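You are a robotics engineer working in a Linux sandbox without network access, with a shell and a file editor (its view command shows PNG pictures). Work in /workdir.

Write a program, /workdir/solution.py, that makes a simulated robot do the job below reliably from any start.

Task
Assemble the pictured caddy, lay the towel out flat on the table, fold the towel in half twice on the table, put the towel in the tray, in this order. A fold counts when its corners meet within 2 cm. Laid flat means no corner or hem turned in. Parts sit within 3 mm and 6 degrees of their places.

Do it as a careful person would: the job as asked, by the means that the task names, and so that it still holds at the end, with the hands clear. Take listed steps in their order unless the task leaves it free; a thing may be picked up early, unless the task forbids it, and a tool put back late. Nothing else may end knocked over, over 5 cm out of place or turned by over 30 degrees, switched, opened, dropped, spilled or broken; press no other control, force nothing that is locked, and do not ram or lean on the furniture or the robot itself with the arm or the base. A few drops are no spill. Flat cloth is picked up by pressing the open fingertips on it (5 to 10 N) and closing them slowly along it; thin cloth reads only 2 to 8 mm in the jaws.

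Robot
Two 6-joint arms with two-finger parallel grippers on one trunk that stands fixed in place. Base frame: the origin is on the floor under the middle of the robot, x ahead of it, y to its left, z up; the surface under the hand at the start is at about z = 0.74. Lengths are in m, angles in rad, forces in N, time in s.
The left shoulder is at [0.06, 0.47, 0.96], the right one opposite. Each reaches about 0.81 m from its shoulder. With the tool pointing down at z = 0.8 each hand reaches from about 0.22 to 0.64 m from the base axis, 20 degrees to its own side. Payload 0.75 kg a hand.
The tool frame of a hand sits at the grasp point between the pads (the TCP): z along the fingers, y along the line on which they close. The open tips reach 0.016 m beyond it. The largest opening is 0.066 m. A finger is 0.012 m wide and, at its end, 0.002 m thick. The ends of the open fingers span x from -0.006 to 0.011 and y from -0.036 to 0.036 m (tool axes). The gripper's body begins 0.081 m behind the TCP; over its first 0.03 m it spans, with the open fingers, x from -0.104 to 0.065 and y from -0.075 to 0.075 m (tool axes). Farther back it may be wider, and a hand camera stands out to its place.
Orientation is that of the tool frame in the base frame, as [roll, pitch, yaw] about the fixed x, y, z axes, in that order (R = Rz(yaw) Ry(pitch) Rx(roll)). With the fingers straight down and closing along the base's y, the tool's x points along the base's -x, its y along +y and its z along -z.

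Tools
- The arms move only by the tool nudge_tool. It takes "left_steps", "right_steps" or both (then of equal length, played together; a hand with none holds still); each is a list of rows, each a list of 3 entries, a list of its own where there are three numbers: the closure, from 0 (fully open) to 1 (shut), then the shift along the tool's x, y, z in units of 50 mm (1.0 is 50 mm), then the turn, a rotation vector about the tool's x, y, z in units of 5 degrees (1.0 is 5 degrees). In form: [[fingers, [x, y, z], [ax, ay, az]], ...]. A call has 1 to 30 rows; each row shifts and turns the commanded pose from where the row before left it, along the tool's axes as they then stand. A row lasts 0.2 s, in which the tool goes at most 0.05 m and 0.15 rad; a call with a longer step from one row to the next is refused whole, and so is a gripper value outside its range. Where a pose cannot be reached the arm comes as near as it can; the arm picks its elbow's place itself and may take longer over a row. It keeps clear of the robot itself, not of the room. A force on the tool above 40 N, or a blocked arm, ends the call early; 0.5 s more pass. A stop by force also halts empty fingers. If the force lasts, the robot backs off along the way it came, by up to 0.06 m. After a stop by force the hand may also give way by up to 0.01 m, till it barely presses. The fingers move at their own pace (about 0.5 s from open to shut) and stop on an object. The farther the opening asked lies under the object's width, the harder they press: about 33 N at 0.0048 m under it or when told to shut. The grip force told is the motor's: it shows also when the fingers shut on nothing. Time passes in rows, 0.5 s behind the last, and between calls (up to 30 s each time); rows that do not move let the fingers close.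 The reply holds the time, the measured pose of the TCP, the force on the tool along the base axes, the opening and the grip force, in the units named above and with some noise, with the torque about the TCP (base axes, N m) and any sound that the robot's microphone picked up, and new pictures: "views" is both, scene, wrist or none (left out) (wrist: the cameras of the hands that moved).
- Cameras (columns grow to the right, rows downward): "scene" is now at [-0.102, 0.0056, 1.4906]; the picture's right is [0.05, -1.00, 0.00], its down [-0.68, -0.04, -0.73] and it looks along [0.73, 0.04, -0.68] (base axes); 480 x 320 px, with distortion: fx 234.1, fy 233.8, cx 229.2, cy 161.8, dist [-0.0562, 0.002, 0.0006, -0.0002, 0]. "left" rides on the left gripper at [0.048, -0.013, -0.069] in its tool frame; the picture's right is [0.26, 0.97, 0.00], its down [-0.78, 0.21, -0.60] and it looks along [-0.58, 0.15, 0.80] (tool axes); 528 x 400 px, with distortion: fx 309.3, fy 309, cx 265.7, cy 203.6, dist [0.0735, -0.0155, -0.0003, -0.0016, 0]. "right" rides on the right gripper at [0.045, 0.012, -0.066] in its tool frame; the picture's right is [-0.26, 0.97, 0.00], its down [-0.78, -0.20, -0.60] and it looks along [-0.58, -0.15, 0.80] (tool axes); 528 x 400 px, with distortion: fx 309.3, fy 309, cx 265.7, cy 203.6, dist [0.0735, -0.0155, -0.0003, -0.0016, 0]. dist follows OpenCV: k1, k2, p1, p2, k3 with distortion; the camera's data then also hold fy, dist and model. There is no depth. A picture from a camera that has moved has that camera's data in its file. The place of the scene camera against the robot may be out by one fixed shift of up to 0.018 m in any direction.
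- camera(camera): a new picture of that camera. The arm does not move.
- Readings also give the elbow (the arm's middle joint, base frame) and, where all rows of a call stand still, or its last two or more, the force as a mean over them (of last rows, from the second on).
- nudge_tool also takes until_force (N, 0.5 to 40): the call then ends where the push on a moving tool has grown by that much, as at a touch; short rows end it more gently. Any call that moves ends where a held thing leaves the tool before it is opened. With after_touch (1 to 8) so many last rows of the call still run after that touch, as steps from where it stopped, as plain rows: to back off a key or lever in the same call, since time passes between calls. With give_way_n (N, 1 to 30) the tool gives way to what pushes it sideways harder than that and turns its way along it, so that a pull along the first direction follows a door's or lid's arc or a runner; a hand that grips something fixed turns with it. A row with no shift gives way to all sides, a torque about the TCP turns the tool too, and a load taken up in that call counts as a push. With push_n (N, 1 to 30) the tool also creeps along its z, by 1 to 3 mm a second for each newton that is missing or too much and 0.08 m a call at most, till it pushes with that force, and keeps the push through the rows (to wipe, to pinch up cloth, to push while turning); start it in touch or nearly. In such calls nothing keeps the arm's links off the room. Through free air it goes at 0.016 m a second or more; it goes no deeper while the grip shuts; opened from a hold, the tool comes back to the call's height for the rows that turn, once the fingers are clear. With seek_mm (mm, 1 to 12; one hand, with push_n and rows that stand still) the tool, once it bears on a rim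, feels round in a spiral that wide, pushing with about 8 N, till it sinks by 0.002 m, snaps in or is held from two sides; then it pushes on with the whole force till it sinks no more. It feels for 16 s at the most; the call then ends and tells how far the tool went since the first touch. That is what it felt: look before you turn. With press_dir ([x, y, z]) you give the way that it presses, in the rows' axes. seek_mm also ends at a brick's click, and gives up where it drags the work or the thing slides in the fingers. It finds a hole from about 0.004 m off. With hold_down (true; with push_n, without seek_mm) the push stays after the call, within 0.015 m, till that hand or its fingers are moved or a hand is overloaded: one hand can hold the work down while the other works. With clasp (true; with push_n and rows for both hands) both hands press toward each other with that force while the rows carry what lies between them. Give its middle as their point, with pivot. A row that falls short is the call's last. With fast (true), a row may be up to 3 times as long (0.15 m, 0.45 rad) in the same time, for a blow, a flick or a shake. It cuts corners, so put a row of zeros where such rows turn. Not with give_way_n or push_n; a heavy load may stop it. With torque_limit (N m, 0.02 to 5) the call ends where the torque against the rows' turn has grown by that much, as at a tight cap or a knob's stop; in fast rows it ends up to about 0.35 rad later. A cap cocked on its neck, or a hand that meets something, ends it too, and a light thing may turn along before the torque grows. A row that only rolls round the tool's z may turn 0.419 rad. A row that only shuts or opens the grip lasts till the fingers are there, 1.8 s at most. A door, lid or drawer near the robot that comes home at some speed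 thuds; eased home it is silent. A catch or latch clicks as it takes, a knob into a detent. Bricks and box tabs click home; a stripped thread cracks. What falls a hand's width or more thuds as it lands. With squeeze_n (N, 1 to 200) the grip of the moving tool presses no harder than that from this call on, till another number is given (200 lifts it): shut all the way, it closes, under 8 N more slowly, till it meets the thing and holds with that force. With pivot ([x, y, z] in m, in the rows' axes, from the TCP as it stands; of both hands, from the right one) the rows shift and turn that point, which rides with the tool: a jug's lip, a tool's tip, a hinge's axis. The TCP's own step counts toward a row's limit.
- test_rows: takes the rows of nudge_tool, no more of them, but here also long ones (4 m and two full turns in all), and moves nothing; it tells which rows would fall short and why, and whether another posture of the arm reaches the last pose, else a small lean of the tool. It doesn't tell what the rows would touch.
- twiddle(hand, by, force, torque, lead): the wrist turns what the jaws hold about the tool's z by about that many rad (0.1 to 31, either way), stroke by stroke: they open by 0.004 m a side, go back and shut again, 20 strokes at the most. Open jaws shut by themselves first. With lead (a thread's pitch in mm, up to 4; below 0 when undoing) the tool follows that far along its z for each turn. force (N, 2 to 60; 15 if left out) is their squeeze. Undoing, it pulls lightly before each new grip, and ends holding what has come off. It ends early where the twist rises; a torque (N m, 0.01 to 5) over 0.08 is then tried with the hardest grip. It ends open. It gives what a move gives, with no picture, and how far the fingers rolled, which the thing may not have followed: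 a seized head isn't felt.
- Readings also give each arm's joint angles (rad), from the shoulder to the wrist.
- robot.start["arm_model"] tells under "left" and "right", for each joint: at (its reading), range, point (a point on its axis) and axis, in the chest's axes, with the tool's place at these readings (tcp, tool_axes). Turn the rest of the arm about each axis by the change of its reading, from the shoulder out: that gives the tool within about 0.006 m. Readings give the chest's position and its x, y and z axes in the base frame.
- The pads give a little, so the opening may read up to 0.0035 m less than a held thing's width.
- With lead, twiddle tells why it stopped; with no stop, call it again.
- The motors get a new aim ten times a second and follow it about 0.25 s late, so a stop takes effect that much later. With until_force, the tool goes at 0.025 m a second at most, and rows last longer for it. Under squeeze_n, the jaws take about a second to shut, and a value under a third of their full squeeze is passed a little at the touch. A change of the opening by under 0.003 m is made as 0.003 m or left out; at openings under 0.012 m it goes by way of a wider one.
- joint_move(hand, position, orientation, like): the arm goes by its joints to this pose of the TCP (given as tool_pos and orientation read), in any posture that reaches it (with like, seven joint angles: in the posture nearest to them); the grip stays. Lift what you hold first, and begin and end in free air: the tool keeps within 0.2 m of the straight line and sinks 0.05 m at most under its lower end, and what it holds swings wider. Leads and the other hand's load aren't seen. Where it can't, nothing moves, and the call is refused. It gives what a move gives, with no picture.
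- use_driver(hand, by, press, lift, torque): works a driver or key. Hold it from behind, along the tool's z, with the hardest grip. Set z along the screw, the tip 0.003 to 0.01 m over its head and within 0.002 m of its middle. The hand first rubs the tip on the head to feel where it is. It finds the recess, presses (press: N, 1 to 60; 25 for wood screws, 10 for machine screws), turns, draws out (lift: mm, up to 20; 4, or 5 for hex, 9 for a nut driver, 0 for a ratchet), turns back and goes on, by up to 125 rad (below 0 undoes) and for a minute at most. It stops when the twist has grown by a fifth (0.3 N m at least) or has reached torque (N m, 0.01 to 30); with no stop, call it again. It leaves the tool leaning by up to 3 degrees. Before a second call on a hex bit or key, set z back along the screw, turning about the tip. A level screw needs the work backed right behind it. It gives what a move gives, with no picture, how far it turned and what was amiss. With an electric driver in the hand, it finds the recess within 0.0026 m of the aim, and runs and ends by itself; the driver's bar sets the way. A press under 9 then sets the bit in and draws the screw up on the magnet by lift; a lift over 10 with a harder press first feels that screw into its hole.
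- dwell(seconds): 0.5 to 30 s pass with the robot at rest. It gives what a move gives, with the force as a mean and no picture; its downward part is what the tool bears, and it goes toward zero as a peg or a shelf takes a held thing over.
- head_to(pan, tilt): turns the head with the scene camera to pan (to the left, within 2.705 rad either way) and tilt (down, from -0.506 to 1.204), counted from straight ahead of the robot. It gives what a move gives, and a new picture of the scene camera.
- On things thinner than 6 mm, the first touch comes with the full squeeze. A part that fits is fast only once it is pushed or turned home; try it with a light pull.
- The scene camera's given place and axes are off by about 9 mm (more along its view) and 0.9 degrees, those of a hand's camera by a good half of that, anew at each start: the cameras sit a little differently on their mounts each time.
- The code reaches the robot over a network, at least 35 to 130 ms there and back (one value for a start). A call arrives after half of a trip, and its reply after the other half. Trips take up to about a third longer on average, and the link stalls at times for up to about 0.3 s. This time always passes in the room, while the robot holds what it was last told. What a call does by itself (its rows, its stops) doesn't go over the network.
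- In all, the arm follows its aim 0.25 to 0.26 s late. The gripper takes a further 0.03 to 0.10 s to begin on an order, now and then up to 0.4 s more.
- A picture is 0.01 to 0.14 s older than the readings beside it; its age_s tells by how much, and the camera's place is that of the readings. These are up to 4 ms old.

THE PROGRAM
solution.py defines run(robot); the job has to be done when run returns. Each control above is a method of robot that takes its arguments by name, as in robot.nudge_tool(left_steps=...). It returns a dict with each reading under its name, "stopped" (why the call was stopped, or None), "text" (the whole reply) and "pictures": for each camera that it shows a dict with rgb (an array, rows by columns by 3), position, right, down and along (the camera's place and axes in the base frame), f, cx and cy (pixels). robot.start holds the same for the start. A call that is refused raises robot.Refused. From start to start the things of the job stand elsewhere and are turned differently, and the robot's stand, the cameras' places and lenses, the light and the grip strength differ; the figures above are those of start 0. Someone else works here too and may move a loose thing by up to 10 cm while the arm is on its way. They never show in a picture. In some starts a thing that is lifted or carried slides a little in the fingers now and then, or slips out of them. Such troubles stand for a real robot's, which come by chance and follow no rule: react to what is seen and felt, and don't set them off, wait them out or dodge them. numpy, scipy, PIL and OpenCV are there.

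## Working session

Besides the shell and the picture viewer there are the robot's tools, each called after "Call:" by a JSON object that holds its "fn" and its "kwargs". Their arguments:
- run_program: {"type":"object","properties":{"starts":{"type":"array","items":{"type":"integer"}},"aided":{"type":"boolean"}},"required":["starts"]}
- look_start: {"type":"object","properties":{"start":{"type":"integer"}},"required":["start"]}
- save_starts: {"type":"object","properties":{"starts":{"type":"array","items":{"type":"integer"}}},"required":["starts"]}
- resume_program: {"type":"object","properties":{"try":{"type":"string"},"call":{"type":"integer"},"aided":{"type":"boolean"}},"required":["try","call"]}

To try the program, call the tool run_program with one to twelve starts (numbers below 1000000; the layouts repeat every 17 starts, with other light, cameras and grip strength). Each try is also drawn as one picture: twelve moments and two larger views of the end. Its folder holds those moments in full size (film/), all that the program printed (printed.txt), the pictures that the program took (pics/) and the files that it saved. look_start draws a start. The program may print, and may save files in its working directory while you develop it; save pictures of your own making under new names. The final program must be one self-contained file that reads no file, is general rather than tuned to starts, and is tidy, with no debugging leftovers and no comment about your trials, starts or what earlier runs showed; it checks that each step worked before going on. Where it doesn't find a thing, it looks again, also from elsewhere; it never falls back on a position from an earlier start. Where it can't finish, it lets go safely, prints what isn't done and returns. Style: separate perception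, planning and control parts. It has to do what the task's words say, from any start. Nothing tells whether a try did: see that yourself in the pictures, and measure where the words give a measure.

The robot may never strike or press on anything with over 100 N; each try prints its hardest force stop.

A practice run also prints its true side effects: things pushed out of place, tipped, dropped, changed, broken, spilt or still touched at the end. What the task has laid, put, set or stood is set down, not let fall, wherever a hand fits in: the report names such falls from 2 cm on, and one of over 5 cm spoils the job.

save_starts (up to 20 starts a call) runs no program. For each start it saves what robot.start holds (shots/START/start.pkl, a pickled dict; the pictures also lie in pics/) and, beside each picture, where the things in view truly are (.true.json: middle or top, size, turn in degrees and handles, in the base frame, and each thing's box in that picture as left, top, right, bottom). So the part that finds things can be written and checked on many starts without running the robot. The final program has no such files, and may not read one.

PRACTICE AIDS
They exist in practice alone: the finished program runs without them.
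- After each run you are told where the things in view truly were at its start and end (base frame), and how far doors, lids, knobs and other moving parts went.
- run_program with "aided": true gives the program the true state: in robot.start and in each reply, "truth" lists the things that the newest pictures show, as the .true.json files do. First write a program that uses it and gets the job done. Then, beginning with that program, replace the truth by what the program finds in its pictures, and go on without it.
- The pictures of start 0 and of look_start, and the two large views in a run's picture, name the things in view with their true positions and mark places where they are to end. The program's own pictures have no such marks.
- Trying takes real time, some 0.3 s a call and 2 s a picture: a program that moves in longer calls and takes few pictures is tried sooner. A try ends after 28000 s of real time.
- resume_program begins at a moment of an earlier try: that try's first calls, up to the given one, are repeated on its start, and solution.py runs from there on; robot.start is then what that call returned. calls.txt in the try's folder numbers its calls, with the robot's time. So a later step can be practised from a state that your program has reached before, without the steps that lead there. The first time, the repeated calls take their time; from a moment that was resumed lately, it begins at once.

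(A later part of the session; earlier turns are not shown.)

```bash
cd /workdir; sed -n 262,320p src/54_towel*; cat src/24_cloth*
```

```text
                self.withdraw([self.right])
            miss = np.clip([0.07, 0.06] - self.lane.local(tail.place), -0.04, 0.06)
            run, across = run + miss[0], across + miss[1]
        raise Failure("the towel's tail did not come within reach")

    def take_diagonal(self, tip, outline):
        """Takes one corner with the left hand and the opposite one with the right. The lowest
        point of a hanging towel is always a corner."""
        for _ in range(3):
            self.take_tip(self.left, tip, outline)
            if self.take_tail():
                return
            self.lay_down(self.left)
            outline = self.survey()
            tip = outline.tip_toward(self.lane.yaw + np.pi)
        raise Failure("no corner of the towel was caught")

    def lay_diagonal(self, middle):
        """Lays the towel down doubled along its diagonal, so that its other two corners lie out as
        peaks. Returns the outline."""
        span, height = 0.47, 0.09
        far = min(0.28, self.farthest(middle - span / 2, height) - 0.03)
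        self.carry_both(self.along([(0.12, 0.3), (0.0, 0.31), (0.1, 0.25), (far - 0.07, 0.17), (far, height)], middle, span))
        outline = self.outline()
        lack = 0.035 - self.lane.local(outline.tip_toward(self.lane.yaw + np.pi).place)[0]
        if lack > 0.01:
            self.carry_both(self.along([(far, height + 1.3 * lack), (far, height)], middle, span))
            outline = self.outline()
        return outline

    def upper_peak(self, outline):
        """Of the peaks of the doubled towel, the one that no cloth lies on."""
        hands = self.lane.local((self.left.tips + self.right.tips) / 2)
        sharp = outline.tips(0.07, 2.2)
        blunt = [tip for tip in outline.tips(0.14, 2.3) if all(length(tip.place - other.place) > 0.07 for other in sharp)]
        peaks = [tip for tip in sharp + blunt if np.cos(tip.inward - self.lane.yaw) > 0.4
                 and self.lane.local(tip.place)[0] < hands[0] - 0.07 and abs(self.lane.local(tip.place)[1] - hands[1]) < 0.21]
        peaks = sorted(sorted(peaks, key=lambda tip: tip.place[0])[:2], key=lambda tip: -tip.place[1])
        if not peaks:
            raise Failure("the towel did not open along its diagonal")
        return peaks[0 if len(peaks) == 1 or uppermost_peak(outline, *peaks) else 1]

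    def take_long_hem(self):
        """From the diagonal to a long hem: the hand that is nearer to the upper peak lets go and takes that."""
        self.facing = OUTWARD
        self.carry_both([[self.lane.at(0.2, 0.33, 0.4), self.lane.at(0.06, -0.01, 0.26)]], 0.2)
        middle = np.clip(0.25 - self.lane.frame[1, 3], 0.15, 0.2)
        for shift in (0.0, 0.04):
            outline = self.lay_diagonal(middle - shift)
            hem = Hem(outline, self.lane.yaw)
            if hem.length > 0.42 and self.lane.local(hem.corners.mean(0))[0] < 0.13:
                return
            peak = self.upper_peak(outline)
            arm = min(self.arms, key=lambda arm: length(arm.tips[:2] - peak.place))
            if feasible(self.tip_pinch, arm, peak, outline):
                ahead, across = self.lane.local(arm.tips)
                carry(self.rig, {arm: [self.lane.at(ahead - 0.04, np.clip(across, 0.0, 0.41), 0.03)]})
                release(self.rig, [arm])
                return self.take_tip(arm, peak, outline)
# ======================================================================================
# Perception: the towel
# ======================================================================================

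CLOTH = TABLE + 0.002  # height of flat cloth
TOWEL_LENGTH, TOWEL_WIDTH = 0.468, 0.33


def redness(view):
    """Above 0 on the towel's red checks, however the light is tinted."""
    return view.tones[..., 0] - view.tones[..., 1] * WHITE[0] / WHITE[1] - 0.14


def clothness(view, chart, bare):
    """0 on the wood, 1 on the towel, whose red and white checks are both bluer than the wood.
    Both levels are taken from where the view shows the bare cells of a chart."""
    blue = view.tones[..., 1] / WHITE[1]
    levels, count = chart.merge([view], [blue], CLOTH)
    seen, checks = bare & (count > 0), shrunk(chart.merge([view], [redness(view)], CLOTH)[0] > 0, 1)
    cloth = levels[seen & ~checks & grown(checks & seen, round(0.008 / chart.cell))]
    cloth = max(np.median(cloth), 0.65) if len(cloth) else 1.0
    wood = levels[seen & (levels < cloth - 0.4)]
    wood = np.median(wood) if len(wood) else cloth - 0.8
    return np.clip((blue - wood) / (cloth - wood), 0, 1)


def fit_line(points):
    """A point on the best line through the points, its direction and their scatter round it."""
    middle = points.mean(0)
    _, spread, axes = np.linalg.svd(points - middle, full_matrices=False)
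    return middle, axes[0] * np.sign(axes[0] @ (points[-1] - points[0])), spread[1] / np.sqrt(len(points))


def crossing(first, second):
    """Where two lines, each a point and a direction, meet."""
    steps = np.linalg.lstsq(np.column_stack([first[1], -second[1]]), second[0] - first[0], rcond=None)[0]
    return first[0] + steps[0] * first[1]


class Tip:
    """A point of the towel's outline, with the heading from it into the cloth and the directions
    of its two flanks."""

    def __init__(self, contour, index, reach):
        sides = [contour[(index + way * np.arange(reach // 6, reach)) % len(contour)] for way in (1, -1)]
        lines = [fit_line(side) for side in sides]
        self.place = contour[index]
        self.bluntness = length(crossing(*lines) - self.place)
        if self.bluntness < 0.006:
            self.place = crossing(*lines)
        self.inward = bearing(lines[0][1] + lines[1][1])
        self.angle = float(np.arccos(np.clip(lines[0][1] @ lines[1][1], -1, 1)))
        self.roughness = max(line[2] for line in lines)
        self.flanks = [line[1] for line in lines]


class Outline:
    """The towel's outline on a chart of the table, as far as the views show it."""

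    STEP = 0.001  # distance between the points of the contour

    def __init__(self, views, chart, table):
        """`table` tells which places lie on the table, and at which of them it is bare."""
        top, bare = table.covers(chart.xy), table.bare(chart.xy)
        for eye in map(View.eye, views):
            bare &= ~table.in_tray(chart.xy + (eye[:2] - chart.xy) * TRAY_SIZE[2] / (eye[2] - TABLE), -0.004)
        share, count = chart.merge(views, [clothness(view, chart, bare) for view in views], CLOTH, least=True)
        self.red = chart.merge(views, [redness(view) for view in views], CLOTH)[0]
        self.chart, self.known = chart, (count > 0) & bare
        checks = shrunk(self.red > 0, 1) & top
        red = grown(checks, round(0.054 / chart.cell))
        beyond_sheen = grown(shrunk(share > 0.78, round(0.002 / chart.cell)), round(0.006 / chart.cell))
        cloth = np.where(self.known, red, shrunk(red, round(0.05 / chart.cell))) & top & beyond_sheen & (share > 0.5)
        cloth |= grown(checks, 1) & grown(cloth, round(0.012 / chart.cell)) & top
        found, labels = cv2.connectedComponents(np.uint8(cloth))
        red_areas = np.bincount(labels[self.red > 0], minlength=found + 1)[1:] * chart.cell**2
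        if red_areas.max() < 0.0001:
            raise Failure("the towel is not in view")
        self.mask = labels == 1 + red_areas.argmax()
        border = max(cv2.findContours(np.uint8(self.mask), cv2.RETR_EXTERNAL, cv2.CHAIN_APPROX_NONE)[0], key=len)
        border = gaussian_filter1d(np.float32(chart.places(border[:, 0])), 1.0, axis=0, mode="wrap")
        self.area = cv2.contourArea(border)
        closed = np.vstack([border, border[:1]])
        run = np.r_[0, np.cumsum(np.linalg.norm(np.diff(closed, axis=0), axis=1))]
        self.contour = np.stack([np.interp(np.arange(0, run[-1], self.STEP), run, c) for c in closed.T], -1)
        self.sure = lookup(shrunk(np.pad(self.known, 1), 2)[1:-1, 1:-1], chart.cells(self.contour))

    def tip_at(self, index, reach=0.035):
        return Tip(self.contour, index, round(reach / self.STEP))

    def tips(self, reach=0.035, widest=2.2):
        """The points at which the outline turns outward through less than the angle `widest`."""
        count, steps = len(self.contour), round(reach / self.STEP)
        ahead, behind = (unit(np.roll(self.contour, way * steps * 2 // 3, 0) - self.contour) for way in (-1, 1))
        angles = np.arccos(np.clip((ahead * behind).sum(1), -1, 1))
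        convex = lookup(self.mask, self.chart.cells(self.contour + unit(ahead + behind) * reach / 4))
        angles[~convex] = np.pi
        sharpest = angles == minimum_filter1d(angles, steps, mode="wrap")
        sure = minimum_filter1d(self.sure, steps, mode="wrap")
        return [self.tip_at(i, reach) for i in range(count) if sharpest[i] and sure[i] and angles[i] < widest]

    def tip_toward(self, outward, near=None, within=0.06):
        """The point of the outline that lies farthest along a heading, of those near a place."""
        usable = np.ones(len(self.contour), bool)
        if near is not None:
            usable = self.sure & (np.linalg.norm(self.contour - near[:2], axis=1) < within)
        if not usable.any():
            raise Failure("the towel is not where it was seen")
        return self.tip_at(np.where(usable, self.contour @ heading(outward)[:2], -np.inf).argmax(), 0.04)

    def border(self, inner, inward):
        """Where the line through a place with the heading `inward` comes onto the cloth."""
        places = inner[:2] + np.arange(0.02, -0.07, -self.STEP / 2)[:, None] * heading(inward)[:2]
        covered = np.flatnonzero(lookup(self.mask, self.chart.cells(places)))
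        return places[covered[-1]] if len(covered) else inner[:2]

    def edge_points(self, middle, outward, half_length, within=0.035):
        """Points of the edge that faces `outward` and passes near `middle`, over `half_length` to either side."""
        ahead, across = heading(outward)[:2], heading(outward + np.pi / 2)[:2]
        offsets = self.contour - middle[:2]
        close, points = np.abs(offsets @ ahead) < within, []
        for station in np.arange(-half_length, half_length, 0.003):
            column = np.flatnonzero(close & (np.abs(offsets @ across - station) < 0.0015))
            if len(column) and self.sure[index := column[(offsets[column] @ ahead).argmax()]]:
                points.append(self.contour[index])
        return points

    def corner(self, near, outward, sideways):
        """Where the two edges that face these headings would meet if the corner lay quite flat."""
        first, second = heading(outward)[:2], heading(sideways)[:2]
        tip = self.tip_toward(bearing(first + second), near).place
        with contextlib.suppress(Failure):
            corner = crossing(fit_edge(self.edge_points(tip - 0.05 * second, outward, 0.03)),
                              fit_edge(self.edge_points(tip - 0.045 * first, sideways, 0.025)))
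            if length(corner - tip) < 0.025:
                return corner
        return tip

    def stripes(self, region, angle):
        """How clearly the checks in a region run along and across a heading."""
        inner = np.float32(shrunk(self.mask, 3))
        red = self.red - cv2.GaussianBlur(self.red * inner, (0, 0), 10) / (cv2.GaussianBlur(inner, (0, 0), 10) + 1e-3)
        region, energy = np.float32(region) * inner, 0.0
        for way in (angle, angle + np.pi / 2):
            kernel, step = np.zeros((35, 35), np.float32), np.round(17 * heading(way)[1::-1]).astype(int)
            cv2.line(kernel, 17 - step, 17 + step, 1)
            along, share = (cv2.filter2D(image, -1, kernel / kernel.sum()) for image in (red * region, region))
            energy += (along[share > 0.9]**2).sum() / ((share > 0.9).sum() + 1)
        return energy


def fit_edge(points):
    """The line through most of the points."""
    if len(points := np.array(points)) < 8:
        raise Failure("an edge of the towel is hidden")
    line = fit_line(points)
    for _ in range(3):
        distances = np.abs((points - line[0]) @ [line[1][1], -line[1][0]])
        line = fit_line(points[distances <= max(np.percentile(distances, 70), 0.002)])
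    return line


def far_corners(outlines, guesses, yaw):
    """The left and right end of the edge that faces a heading, from outlines that show parts of it.
    One of the ends may be hidden."""
    ahead, width = heading(yaw)[:2], length(guesses[0] - guesses[1])

    def edge(*where):
        return fit_edge([place for outline in outlines for place in outline.edge_points(*where, 0.05)])

    leftward, spots = unit(guesses[0] - guesses[1]), []
    for side, guess in zip((1, -1), guesses):
        with contextlib.suppress(Failure):
            spots.append(edge(guess - side * 0.045 * leftward, yaw, 0.035))
    if not spots:
        raise Failure("the towel's far side is hidden")
    leftward = unit(spots[0][0] - spots[1][0]) if len(spots) == 2 else unit(leftward + spots[0][1] * np.sign(spots[0][1] @ leftward))
    far_side, middles = (spots[0][0], leftward), []
    for side, guess in zip((1, -1), guesses):
        with contextlib.suppress(Failure):
            beside = edge(crossing(far_side, (guess, ahead)) - 0.04 * ahead, yaw + side * np.pi / 2, 0.028)[0]
            middles.append(far_side[0] + ((beside - far_side[0]) @ leftward - side * width / 2) * leftward)
    if not middles:
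        raise Failure("the towel's far corners are hidden")
    return np.mean(middles, 0) + np.outer([1, -1], leftward) * width / 2


def left_out(view, table):
    """Whether a hand's picture shows cloth on the table just behind the finger that is nearer to the robot."""
    tool = view.tool()
    tips, outward, across = fingertips(tool), -np.sign(tool[0, 1]) * unit(tool[:2, 1]), unit(tool[:2, 0])
    places = [[point(tips[:2] + out * outward + side * across, CLOTH + 0.002) for out in np.arange(0.006, 0.0125, 0.002)]
              for side in np.arange(-0.004, 0.005, 0.002)]
    chart, pixels = Chart(tips - 0.12, tips + 0.12, 0.002), view.project(np.array(places))
    cloth = sample(np.float32(clothness(view, chart, table.bare(chart.xy))), pixels) > 0.5
    return (cloth & lookup(view.clear, pixels)).mean() > 0.35


class Sheet:
    """The towel seen as a quadrangle. Its corners are in the order near left, near right, far
    right, far left; `axis` is the heading of its longer sides, and `flaw` the farthest that the
    outline lies from the quadrangle's sides."""

    def __init__(self, outline):
        contour = outline.contour
        box = cv2.boxPoints(cv2.minAreaRect(np.float32(contour))).astype(float)
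        box = np.array(sorted(box, key=lambda corner: (bearing(corner - box.mean(0)) - np.pi / 2) % (2 * np.pi)))
        sides = unit(np.roll(box, -1, 0) - box)
        self.tips = [outline.tip_toward(bearing(outward)) for outward in np.roll(sides, 1, 0) - sides]
        self.corners = np.array([outline.corner(tip.place, bearing(before), bearing(-after))
                                 for tip, before, after in zip(self.tips, np.roll(sides, 1, 0), sides)])
        self.sides = np.linalg.norm(np.roll(self.corners, -1, 0) - self.corners, axis=1)
        self.yaw = bearing(self.corners[[0, 3]].mean(0) - self.corners[[1, 2]].mean(0)) - np.pi / 2
        self.axis = self.yaw + np.pi / 2 * (self.sides[::2].sum() > self.sides[1::2].sum())
        polygon = np.float32(self.corners * 1000)
        self.flaw = max(abs(cv2.pointPolygonTest(polygon, tuple(p * 1000), True)) for p in contour[::4]) / 1000
        self.outline = outline

    def measures(self, across, ahead, tolerance=0.028):
        """Whether it is a rectangle of about this size."""
        return np.abs(self.sides - [across, ahead] * 2).max() < tolerance and self.flaw < tolerance

    @property
    def flat(self):
        """Whether it is the whole towel, with no corner or hem turned in."""
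        return (self.measures(TOWEL_LENGTH, TOWEL_WIDTH, 0.019) and (self.sides > [TOWEL_LENGTH - 0.013, TOWEL_WIDTH - 0.013] * 2).all()
                and all(abs(tip.angle - np.pi / 2) < 0.45 and tip.bluntness < 0.0115 for tip in self.tips))


class Hem:
    """The near side of a towel that is spread out somehow: its left and right corner, and how far
    it strays from a straight line between them."""

    def __init__(self, outline, yaw):
        self.tips = [outline.tip_toward(yaw + side * 2.4) for side in (1, -1)]
        self.corners = np.array([tip.place for tip in self.tips])
        self.length = length(self.corners[0] - self.corners[1])
        across = unit(self.corners[0] - self.corners[1])
        stations, depths = ((outline.contour - self.corners[1]) @ way for way in (across, [across[1], -across[0]]))
        samples = np.arange(0.015, max(self.length - 0.01, 0.06), 0.01)
        edge = [depths.min(where=np.abs(stations - station) < 0.005, initial=0.5) for station in samples]
        self.waviness = float(np.ptp(edge - np.polyval(np.polyfit(samples, edge, 2), samples)))

    @property
    def neat(self):
        return (abs(self.length - TOWEL_LENGTH) < 0.03 and self.waviness < 0.015
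                and all(abs(tip.angle - np.pi / 2) < 0.55 for tip in self.tips))


def uppermost_peak(outline, left, right):
    """Whether of two peaks of a towel that lies doubled along its diagonal the left one belongs
    to the upper layer: where the layers overlap, the checks then run along its hem."""
    way = np.sign(np.cos(left.inward))
    hems = left.inward - way * left.angle / 2, right.inward + way * right.angle / 2
    notch = crossing((left.place, heading(hems[0])[:2]), (right.place, heading(hems[1])[:2]))
    offsets = outline.chart.xy - notch
    overlap = ((offsets @ heading(hems[0] + way * np.pi / 2)[:2] > 0) & (offsets @ heading(hems[1] - way * np.pi / 2)[:2] > 0)
               & (np.linalg.norm(offsets, axis=2) < 0.16))
    return outline.stripes(overlap, hems[0]) > outline.stripes(overlap, hems[1])
```

```bash
cd /workdir; cat src/00_head.py src/30_planning.py src/32_lane.py src/50_task.py
```

```text
"""Assemble the sink caddy, lay the towel flat, fold it twice and put it in the tray.

The program has five parts: geometry, perception, planning, control and the task itself.
All poses are 4 x 4 matrices in the base frame; lengths are in m, angles in rad.
"""
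import collections
import contextlib
import itertools

import cv2
import numpy as np
from scipy.ndimage import gaussian_filter1d, minimum_filter1d
from scipy.spatial.transform import Rotation

TABLE = 0.74        # height of the table top
FINGER_TIP = 0.016  # from the TCP to the ends of the fingers
OPENING = 0.066     # largest opening of a gripper
UP = np.array([0.0, 0.0, 1.0])


class Failure(Exception):
    """A step of the job did not work."""


class Stopped(Failure):
    """A move ended early."""


def report(failure):
    print("trying again:", failure)
# ======================================================================================
# Planning: postures from which to look and to grasp
# ======================================================================================

def feasible(plan, *arguments):
    """Whether a planning function finds what it is asked for."""
    with contextlib.suppress(Failure):
        return plan(*arguments) is not None
    return False


def resting_posture(side):
    """Folded back over the arm's own stand, out of the scene camera's view of the work."""
    return np.array([0.45 if side == "left" else -0.6, -0.75, 1.85, 0.0, 1.75, 0.0])


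def gaze(eye_in_tool, eye, target, roll):
    """A tool pose whose camera stands at `eye` and shows the target in the part of its picture
    that the fingers leave free. With roll 0 the fingers close across the base's x axis."""
    sight = unit(eye_in_tool[:3, :3] @ [0.0, -0.33, 1.0])
    start = pointing_down(roll)
    wanted = unit(np.asarray(target) - eye)
    axis = np.cross(start @ sight, wanted)
    rotation = turn(unit(axis) * np.arctan2(length(axis), start @ sight @ wanted)) @ start
    return pose(rotation, eye - rotation @ eye_in_tool[:3, 3])


def clear_of_stand(joints):
    """Whether the fingers and the gripper keep their distance from the plate and the post under the shoulder."""
    x, y, z = apply(forward(joints), [[0, 0, -0.01], [-0.02, 0, -0.125]]).T
    plate = np.hypot(np.maximum(x - 0.067, 0), np.maximum(z + 0.177, 0))
    post = np.hypot(np.maximum(np.hypot(x, y) - 0.04, 0), np.maximum(z + 0.08, 0))
    return (np.minimum(plate, post) > [0.122, 0.157]).all()


def comfortable(joints):
    """Whether a posture exists and keeps the wrist away from its singular and end positions."""
    return (joints is not None and joints[4] > 0.3 and abs(joints[3]) < 1.5 and abs(joints[5]) < 2.7
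            and (joints[2] < 1.7 or clear_of_stand(joints)))


def survey_postures(model, eye_in_tool, targets, low, high, count):
    """Postures, as different as can be, that look at the targets from within a box."""
    random = np.random.default_rng(0)
    found = []
    for attempt in range(1500):
        which = attempt % len(targets)
        eye = random.uniform(low, high)
        sight = targets[which] - eye
        tool = gaze(eye_in_tool, eye, targets[which], random.uniform(-2.4, 2.4))
        joints = model.solve(tool)
        steep = -sight[2] > 0.6 * length(sight)
        if comfortable(joints) and abs(joints[5]) < 1.7 and steep and tool[2, 2] < -0.5:
            found.append((which, joints))
    chosen = []
    for turn_number in range(count):
        options = [q for which, q in found if which == turn_number % len(targets)] or [q for _, q in found]
        if not options:
            raise Failure("no posture from which to look")
        weights = np.array([1.5, 1.5, 1.5, 1.0, 1.0, 0.6])
        chosen.append(max(options, key=lambda q: min((length((q - c) * weights) for c in chosen), default=0)))
    return chosen


def viewing(model, eye_in_tool, target, start):
    """The posture nearest to `start` from which the hand's camera looks down on a place as steeply as it can."""
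    homeward = unit(point(model.shoulder[:2, 3] - target[:2], 0))
    for back in np.arange(0, 0.3, 0.02):
        postures = [model.solve(gaze(eye_in_tool, target + back * homeward + 0.19 * UP, target, roll)) for roll in np.linspace(-2, 2, 9)]
        if postures := [joints for joints in postures if comfortable(joints) and stretch(joints) < 0.595]:
            return min(postures, key=lambda joints: length(joints - start))
    raise Failure("no posture from which to look")


def shortest_tour(start, postures):
    """The postures in an order that always goes on to the nearest."""
    postures, tour = list(postures), [start]
    while postures:
        tour.append(postures.pop(int(np.argmin([length(q - tour[-1]) for q in postures]))))
    return tour[1:]


FINGER_ENDS = np.array([[-0.003, 0, FINGER_TIP], [0.009, 0, FINGER_TIP]])
HOUSING = np.array(list(itertools.product(np.linspace(-0.104, 0.065, 5), np.linspace(-0.075, 0.075, 5), (-0.081, -0.111))))


def fingertips(tool):
    """The place between the fingertips, at the height of their lowest end."""
    ends = apply(tool, FINGER_ENDS)
    return point(ends.mean(0), ends[:, 2].min())


def clears(model, tool):
    """Whether the gripper's body stays above what stands on the table."""
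    corners = apply(tool, HOUSING)
    return (corners[:, 2] > model.floor(corners)).all()


def usable(model, tool):
    return comfortable(model.solve(tool)) and clears(model, tool)


def stretch(joints):
    return length(links(joints)[1][1])


def upright_yaw(tool):
    """The yaw that the tool has once its fingers are swung straight down."""
    axis = np.cross(tool[:3, 2], -UP)
    return bearing(-turn(unit(axis) * np.arctan2(length(axis), -tool[2, 2])) @ tool[:3, 0])


SCOOP = 3.4  # how many times as steep a sweeping hand gets as it shuts


def pinch_pose(model, options, z=TABLE, tilt=0.0, sweep=0.0, like=None, least_lean=-0.75):
    """The easiest pose with the fingertips on the level z, for one of the options (cost, place,
    heading from the outer to the inner finger). `tilt` lowers the outer finger, `sweep` is
    the way that the hand goes as it shuts; the yaw stays within a quarter turn of `like`."""
    found = []
    for cost, place, axis in options:
        for yaw, lean in itertools.product((axis + np.pi / 2, axis - np.pi / 2), np.arange(least_lean, 0.96, 0.05)):
            if like is not None and abs(wrap(yaw - like)) > np.pi / 2:
                continue
            level, tipping = pointing_down(yaw, lean, yaw), -tilt * heading(axis + np.pi / 2)
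            tool = standing(point(place, z), turn(tipping) @ level)
            ends = [standing(point(place, z) + sweep * heading(axis), turn(steeper * tipping) @ level)
                    for steeper in np.linspace(1, SCOOP, 4 if sweep else 1)]
            if all(usable(model, each) for each in (tool, shifted(tool, 0.04 * UP), ends[0])):
                joints, cramped = model.solve(tool), sum(not usable(model, end) for end in ends[1:])
                found.append((cost + abs(lean) + 0.15 * abs(joints[5]) + 12 * max(0, stretch(joints) - 0.57) + 0.2 * cramped, tool))
    if not found:
        raise Failure("a place on the towel is out of reach")
    return min(found, key=lambda entry: entry[0])[1]


def standing(place, rotation):
    """The tool pose that has the fingertips at a place."""
    return pose(rotation, place - fingertips(pose(rotation)))


def backed_off(model, tool, distance):
    """A posture from which the hand's camera sees the place of the fingertips of a pose."""
    for back in (distance, 0.75 * distance, 0.5 * distance):
        joints = model.solve(tool @ pose(position=(back / 3, 0, -back)))
        if comfortable(joints):
            return joints
    return model.solve(shifted(tool, 0.04 * UP))


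def swerves(axis, widest):
    """Headings round a wanted one, each with a cost that grows with its distance from it."""
    return [(2 * abs(swerve), axis + swerve) for swerve in widest * np.linspace(-1, 1, 9)]


def reaching(model, place, rotation, near=None, relaxed=0.585):
    """A posture with the fingertips at a place, for which the tool leans outward from the given
    rotation no more than it takes to keep the wrist within `relaxed` of the shoulder. Near the
    table the hand also turns its slim side down."""
    outward, posture = bearing(place - model.shoulder[:3, 3]), None
    spare = np.clip(wrap(outward - upright_yaw(pose(rotation))), -0.6, 0.6)
    for lean in np.arange(0, 1.9, 0.02):
        tools = (standing(place, turn(lean * heading(outward - np.pi / 2)) @ rot_z(share * spare) @ rotation)
                 for share in np.linspace(0, 1, 7))
        tool = next((tool for tool in tools if clears(model, tool)), None)
        joints = None if tool is None else model.solve(tool, near)
        if joints is not None and joints[4] > 0.2:
            posture = joints
            if stretch(joints) < relaxed:
                break
    return posture
# ======================================================================================
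# Planning: where on the table the towel is worked on
# ======================================================================================

class Lane:
    """The free table left of the tray. Its frame lies on the table's near edge and on the lane's
    right border; places in it are given as (ahead, across, height)."""

    def __init__(self, near_edge, left_edge, tray):
        corner = crossing((near_edge.place[:2], near_edge.pose()[:2, 1]), (left_edge.place[:2], left_edge.pose()[:2, 1]))
        table = pose(rot_z(near_edge.yaw - np.pi), point(corner, TABLE))
        free = -apply(inverse(table) @ tray.pose(), TRAY.solids[0])[:, 1].max()
        self.width = min(free - 0.03, max(0.505, corner[1] - 0.02))
        self.frame = table @ pose(position=(0, -self.width, 0))
        self.yaw = bearing(self.frame[:3, 0])
        self.chart = Chart((corner[0] - 0.04, corner[1] - 0.95), (corner[0] + 0.7, corner[1] + 0.04), 0.002)

    def at(self, ahead, across, height=0.0):
        return apply(self.frame, [ahead, across, height])

    def local(self, place):
        return apply(inverse(self.frame), point(place, TABLE))[:2]


def wheeling(start, end, steps=4):
    """Pairs of places that lead from one pair to another as if both hands held a rod."""
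    start, end = np.array(start), np.array(end)
    arm, angle = (start[0] - start[1]) / 2, wrap(bearing(end[0] - end[1]) - bearing(start[0] - start[1]))
    between = [(1 - share) * start.mean(0) + share * end.mean(0) + np.outer([1, -1], rot_z(share * angle) @ arm)
               for share in np.arange(1, steps) / steps]
    return between + [end]
# ======================================================================================
# The task: getting to know the robot and the table
# ======================================================================================

def own_places(body, places):
    """Places on the table as seen from a body that stands on it."""
    return (places[..., :2] - body.place[:2]) @ rot_z(body.yaw)[:2, :2]


class Workplace:
    """What is known about the table, and the means to learn it."""

    def __init__(self, rig):
        self.rig = rig
        self.tray = self.near_edge = self.left_edge = self.leaflet = None
        rig.left.model.floor = rig.right.model.floor = self.floor

    def rest(self, *arms, **changes):
        away = [arm for arm in arms if np.abs(arm.joints - resting_posture(arm.side)).max() > 0.1]
        if away:
            self.rig.play(*[arm.plan().swing(resting_posture(arm.side), 0.3, **changes) for arm in away])

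    def covers(self, places):
        """Whether these places lie within the table's edges."""
        near, left = (own_places(edge, places)[..., 0] for edge in (self.near_edge, self.left_edge))
        return (near < -0.004) & (left < -0.007)

    def bare(self, places, margin=0.004):
        """Whether these places lie on the table, and by a margin beside the tray."""
        return self.covers(places) & ~self.in_tray(places, -margin)

    def in_tray(self, places, margin=0.0):
        return (np.abs(own_places(self.tray, places)) < TRAY_SIZE[:2] / 2 - margin).all(-1)

    def floor(self, places):
        """The heights that are safely above the table and the tray."""
        return TABLE + np.where(self.in_tray(places, -0.035), TRAY_SIZE[2] + 0.004, 0.012)

    def follow_tray(self, view):
        """Finds the tray anew if a view shows that it has been moved."""
        with contextlib.suppress(Failure):
            tray = spot_tray([view])
            fit([view], [tray], [8, 5, 3, 2])
            if tray.support > 0.6 and (length(tray.place - self.tray.place) > 0.02 or abs(wrap(tray.yaw - self.tray.yaw)) > 0.08):
                self.tray = tray

    def survey(self, arm, targets, low, high, count):
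        postures = survey_postures(arm.model, arm.camera.pose(), targets, low, high, count)
        views = [self.rig.play(arm.plan().swing(q), look=True)[0] for q in shortest_tour(arm.joints, postures)]
        self.rest(arm)
        return views

    def calibrate(self):
        """Learns the errors of both arms and all cameras, and where the fixed things stand."""
        self.rig.aim_head()
        for count in (9, 11, 13):
            with contextlib.suppress(Failure):
                return self.try_calibration(count)
        raise Failure("the tray and the table's edges were not found")

    def try_calibration(self, count):
        """Fits the fingers, the tray and the table's edges to so many views of each hand."""
        rig, fingers = self.rig, []
        models = rig.left.model, rig.right.model
        unknowns = [unknown for model in models for unknown in model.unknowns]
        for unknown in unknowns + [rig.camera.mount]:
            unknown.value[:] = 0
        for arm in (rig.left, rig.right):
            view = arm.look()
            fingers += [Finger(view, 1), Finger(view, -1)]
            fit([view], fingers[-2:], [40, 30, 20, 12, 6, 4, 3], calibrate=[arm.model.mount])
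        self.rest(rig.left, rig.right)
        overview = rig.look()
        self.tray = tray = spot_tray([overview])
        near, left = spot_table_edges([overview])
        middle, corner = tray.place, np.array([near.place[0] + 0.05, left.place[1] - 0.05, TABLE])
        views = self.survey(rig.left, [middle + [0, 0.03, 0], corner, middle + [-0.08, 0.08, 0]],
                            (0.22, middle[1] + 0.05, 0.99), (0.6, 0.45, 1.2), count)
        views += self.survey(rig.right, [middle, middle + [-0.08, -0.25, 0], middle + [-0.05, -0.12, 0]],
                             (0.25, middle[1] - 0.45, 0.99), (0.6, middle[1] + 0.05, 1.2), count)
        fit(views, [tray], [48, 40, 28], calibrate=[u for model in models for u in (model.offsets, model.stand)])
        fit(views, [tray] + fingers, [18, 10, 6], calibrate=unknowns)
        fit(views, [near, left], [36, 24, 16])
        fit(views, [tray, near, left] + fingers, [14, 9, 6, 4, 3, 2, 2], calibrate=unknowns)
        landmarks = [body.fixed() for body in (tray, near, left)]
        scan([overview], landmarks, rig.camera.mount, 20)
        fit([overview], landmarks, [3, 2, 2], calibrate=[rig.camera.mount])
        self.landmarks = landmarks
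        if min(body.support for body in (tray, near, left)) < 0.65 or min(body.support for body in landmarks) < 0.45:
            raise Failure("the views do not agree")
        self.near_edge, self.left_edge, self.leaflet = near, left, spot_leaflet(overview)
```

```bash
cd /workdir; cat src/40_control.py
```

```text
# ======================================================================================
# Control: moving the soft arms exactly, gripping, taking pictures
# ======================================================================================

ROW_TIME = 0.2
FRICTION = np.array([3.3, 17.0, 9.0, 3.5, 4.3, 4.5]) * 1e-3    # how far each joint trails its command
COMPLIANCE = np.array([2.1, 2.4, 1.1, 3.5, 3.5, 3.5]) * 1e-3   # rad that a joint gives per N m


def sag(joints, force):
    """How far the joints give under the arm's weight and a force on the tool."""
    axes, pivots = joint_axes(joints)
    (_, _, tool), (elbow, wrist, tcp) = links(joints)
    loads = [(elbow / 2, -11.0 * UP, 2), ((elbow + wrist) / 2, -12.4 * UP, 3),
             (wrist + 0.08 * tool[:, 2], -11.0 * UP, 6), (tcp, force, 6)]
    torques = np.zeros(6)
    for place, load, carried_by in loads:
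        torques[:carried_by] += (np.cross(place - pivots, load) * axes).sum(1)[:carried_by]
    return COMPLIANCE * torques


class Motion:
    """A planned run of one arm: for each row the joint angles, opening and force of pressing."""

    def __init__(self, arm):
        self.arm = arm
        self.steps = [(arm.joints, arm.opening, arm.press)]

    @property
    def tool(self):
        return self.arm.model.tool(self.steps[-1][0])

    def add(self, path, opening=None, press=None):
        _, old_opening, old_press = self.steps[-1]
        opening = old_opening if opening is None else opening
        press = old_press if press is None else press
        for share, joints in zip(np.linspace(0, 1, len(path) + 1)[1:], path):
            self.steps.append((joints, old_opening + share * (opening - old_opening),
                               old_press + share * (press - old_press)))
        return self

    def rows_to(self, target, speed):
        distance, angle = separation(self.tool, target)
        return max(1, int(np.ceil(max(distance / speed, angle / 0.6) / ROW_TIME)))

    def line(self, target, speed=0.15, rows=None, **changes):
        """Goes on to a pose along a straight line."""
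        start, path = self.tool, [self.steps[-1][0]]
        rows = rows or self.rows_to(target, speed)
        for share in np.linspace(0, 1, rows + 1)[1:]:
            joints = self.arm.model.solve(blend(start, target, share), path[-1])
            if joints is None:
                raise Failure(f"the {self.arm.side} arm cannot reach {target[:3, 3].round(2)}")
            path.append(joints)
        return self.add(path[1:], **changes)

    def shift(self, shift, speed=0.15, **options):
        return self.line(shifted(self.tool, shift), speed, **options)

    def swing(self, joints, speed=0.2, **changes):
        """Goes on to a posture by turning all joints evenly."""
        start = self.steps[-1][0]
        tools = [forward(q) for q in np.linspace(start, joints, 9)]
        distance, angle = np.sum([separation(a, b) for a, b in zip(tools, tools[1:])], 0)
        rows = int(np.ceil(max(distance / speed, angle / 0.6, np.abs(joints - start).max() / 0.9, 0.01) / ROW_TIME))
        return self.add(np.linspace(start, joints, rows + 1)[1:], **changes)

    def reach(self, place, rotation, near=None, **options):
        joints = reaching(self.arm.model, place, rotation, near, **options)
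        if joints is None:
            raise Failure(f"the {self.arm.side} arm cannot reach {place.round(2)}")
        return joints

    def turn_to(self, place, rotation):
        """The angle through which the tool turns on its way to a place."""
        return separation(self.tool, self.arm.model.tool(self.reach(place, rotation)))[1]

    def carry(self, place, rows, rotation):
        """Takes the fingertips straight to a place and the tool as near to a rotation as it gets there."""
        start, end, path = self.tool, self.arm.model.tool(self.reach(place, rotation)), [self.steps[-1][0]]
        for share in np.linspace(0, 1, rows + 1)[1:]:
            between = fingertips(start) + share * (place - fingertips(start))
            path.append(self.reach(between, blend(start, end, share)[:3, :3], path[-1], relaxed=FULL_STRETCH))
        return self.add(path[1:])

    def goto(self, tool, speed=0.25, **changes):
        """Swings to the posture for a pose."""
        joints = self.arm.model.solve(tool)
        if joints is None:
            raise Failure(f"the {self.arm.side} arm cannot reach {tool[:3, 3].round(2)}")
        return self.swing(joints, speed, **changes)

    def wait(self, rows, **changes):
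        return self.add([self.steps[-1][0]] * rows, **changes)

    def commands(self):
        """Poses to command, which lead the planned ones by the joints' friction and sag."""
        commands = []
        for (before, _, _), (joints, opening, press) in zip(self.steps, self.steps[1:]):
            loaded = sag(joints, press * UP)
            effort = joints - before + np.clip(sag(joints, 0 * UP) - loaded, -5e-4, 5e-4)
            lead = FRICTION * np.clip(effort / 5e-4, -1, 1)
            commands.append((self.arm.model.shoulder @ forward(joints + lead - loaded), opening))
        return commands


class Arm:
    """One arm with its gripper and camera."""

    def __init__(self, rig, side):
        self.rig, self.side = rig, side
        self.model = ArmModel(side)
        self.camera = Camera(rig.reading["pictures"][side], self.model, self.joints, self.width)
        self.opening, self.press = OPENING, 0.0
        self.command = None

    def read(self, name):
        return np.array(self.rig.reading[f"{self.side}_{name}"], float)

    @property
    def joints(self):
        stated = pose(Rotation.from_euler("xyz", self.read("orientation")).as_matrix(), self.read("tool_pos"))
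        angles = self.read("joint angles")[[0, 1, 3, 4, 5, 6]]
        if self.side == "left":
            angles *= [-1, 1, 1, -1, 1, -1]
        exact = backward(inverse(self.model.shoulder) @ stated, angles, 0.605)
        return angles if exact is None or np.abs(exact - angles).max() > 0.05 else exact

    @property
    def tool(self):
        return self.model.tool(self.joints)

    @property
    def width(self):
        return float(self.read("grip_width"))

    @property
    def tips(self):
        return fingertips(self.tool)

    @property
    def holds(self):
        return bool(self.opening == 0 and self.width > 0.001)

    def plan(self):
        return Motion(self)

    def take_over(self):
        """Makes the commanded pose known by commanding the pose at which the arm stands."""
        joints = self.joints
        self.command = self.model.shoulder @ forward(joints - sag(joints, 0 * UP))
        angles = Rotation.from_matrix(self.command[:3, :3]).as_euler("xyz")
        self.rig.call("joint_move", hand=self.side, position=self.command[:3, 3].tolist(),
                      orientation=angles.tolist(), like=self.read("joint angles").tolist())

    def row(self, command, opening):
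        step = inverse(self.command) @ command
        rotation = turn_vector(step[:3, :3])
        self.command = self.command @ pose(turn(rotation), step[:3, 3])
        return [float(np.clip(1 - opening / OPENING, 0, 1)), (step[:3, 3] / 0.05).tolist(),
                (rotation / np.radians(5)).tolist()]

    def settle(self, target, tolerance=0.0007):
        """Corrects what is left of the way to a pose."""
        for _ in range(3):
            distance, angle = separation(self.tool, target)
            if distance < tolerance and angle < 15 * tolerance:
                return
            self.rig.play(self.plan().line(target, 0.05))

    def land(self, target, tolerance=0.0006, axes=(1, 1, 0)):
        """Comes straight down to a pose again and again, each time allowing for the last miss along
        some axes, till it is met."""
        aim = target
        for _ in range(4):
            error = (self.tool - target)[:3, 3] * axes
            if length(error) < tolerance:
                return
            aim = shifted(aim, -np.clip(error, -0.004, 0.004))
            self.rig.play(self.plan().shift(0.005 * UP, rows=2).line(shifted(aim, 0.005 * UP), rows=2).line(aim, rows=3))

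    def view(self, picture):
        return View(self.camera, picture, self.joints, self.width)

    def look(self):
        return self.view(self.rig.call("camera", camera=self.side)["pictures"][self.side])


class Rig:
    """The robot: both arms and the scene camera."""

    def __init__(self, robot):
        self.robot = robot
        self.reading = dict(robot.start)
        self.camera = Camera(self.reading["pictures"]["scene"])
        self.left, self.right = Arm(self, "left"), Arm(self, "right")

    def call(self, tool, **arguments):
        try:
            reply = getattr(self.robot, tool)(**arguments)
        except self.robot.Refused as refusal:
            raise Failure(f"{tool} was refused: {refusal}") from refusal
        self.reading.update(reply)
        return reply

    def look(self):
        return View(self.camera, self.call("camera", camera="scene")["pictures"]["scene"])

    def aim_head(self):
        self.camera = Camera(self.call("head_to", pan=0.0, tilt=0.85)["pictures"]["scene"])

    def grip(self, arms, opening, rows, **options):
        """Opens or shuts the fingers evenly over some rows, while the arms keep still."""
        steps = {}
        for arm in arms:
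            openings = np.linspace(max(arm.opening, arm.width), opening, rows + 1)[1:].clip(0, OPENING)
            steps[f"{arm.side}_steps"] = [[1 - float(each) / OPENING, [0, 0, 0], [0, 0, 0]] for each in openings]
            arm.opening = opening
        if self.call("nudge_tool", **steps, **options)["stopped"]:
            self.call("nudge_tool", **{side: own[-1:] for side, own in steps.items()}, **options)
            for arm in arms:
                arm.command, arm.press = None, 0.0

    def play(self, *motions, look=False, **options):
        """Runs the motions of one or both arms together; with `look`, returns their views."""
        count = max(len(motion.steps) for motion in motions)
        tracks = []
        for motion in motions:
            if motion.arm.command is None:
                motion.arm.take_over()
            commands = motion.wait(count + 1 - len(motion.steps)).commands()
            tracks.append(commands[:-1] + commands[-2:-1] * 2 + commands[-1:])
        rows = {motion.arm: [] for motion in motions}
        for aims in zip(*tracks):
            starts = [arm.command for arm in rows]
            gaps = np.array([separation(start, aim) for start, (aim, _) in zip(starts, aims)])
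            parts = max(1, int(np.ceil((gaps / [0.049, 0.147]).max() / (3 if options.get("fast") else 1))))
            for part in range(1, parts + 1):
                for arm, start, (aim, opening) in zip(rows, starts, aims):
                    rows[arm].append(arm.row(blend(start, aim, part / parts), opening))
        for motion in motions:
            _, motion.arm.opening, motion.arm.press = motion.steps[-1]
        total = len(rows[motions[0].arm])
        for first in range(0, total, 30):
            steps = {f"{arm.side}_steps": own[first:first + 30] for arm, own in rows.items()}
            if look and first + 30 >= total:
                options["views"] = "wrist"
            reply = self.call("nudge_tool", **steps, **options)
            if reply["stopped"] or "out of reach" in reply["text"]:
                for arm in rows:
                    arm.command, arm.press = None, 0.0
                raise Stopped(f"a move ended early: {reply['stopped'] or 'it fell short'}")
        return [arm.view(reply["pictures"][arm.side]) for arm in rows] if look else None
```

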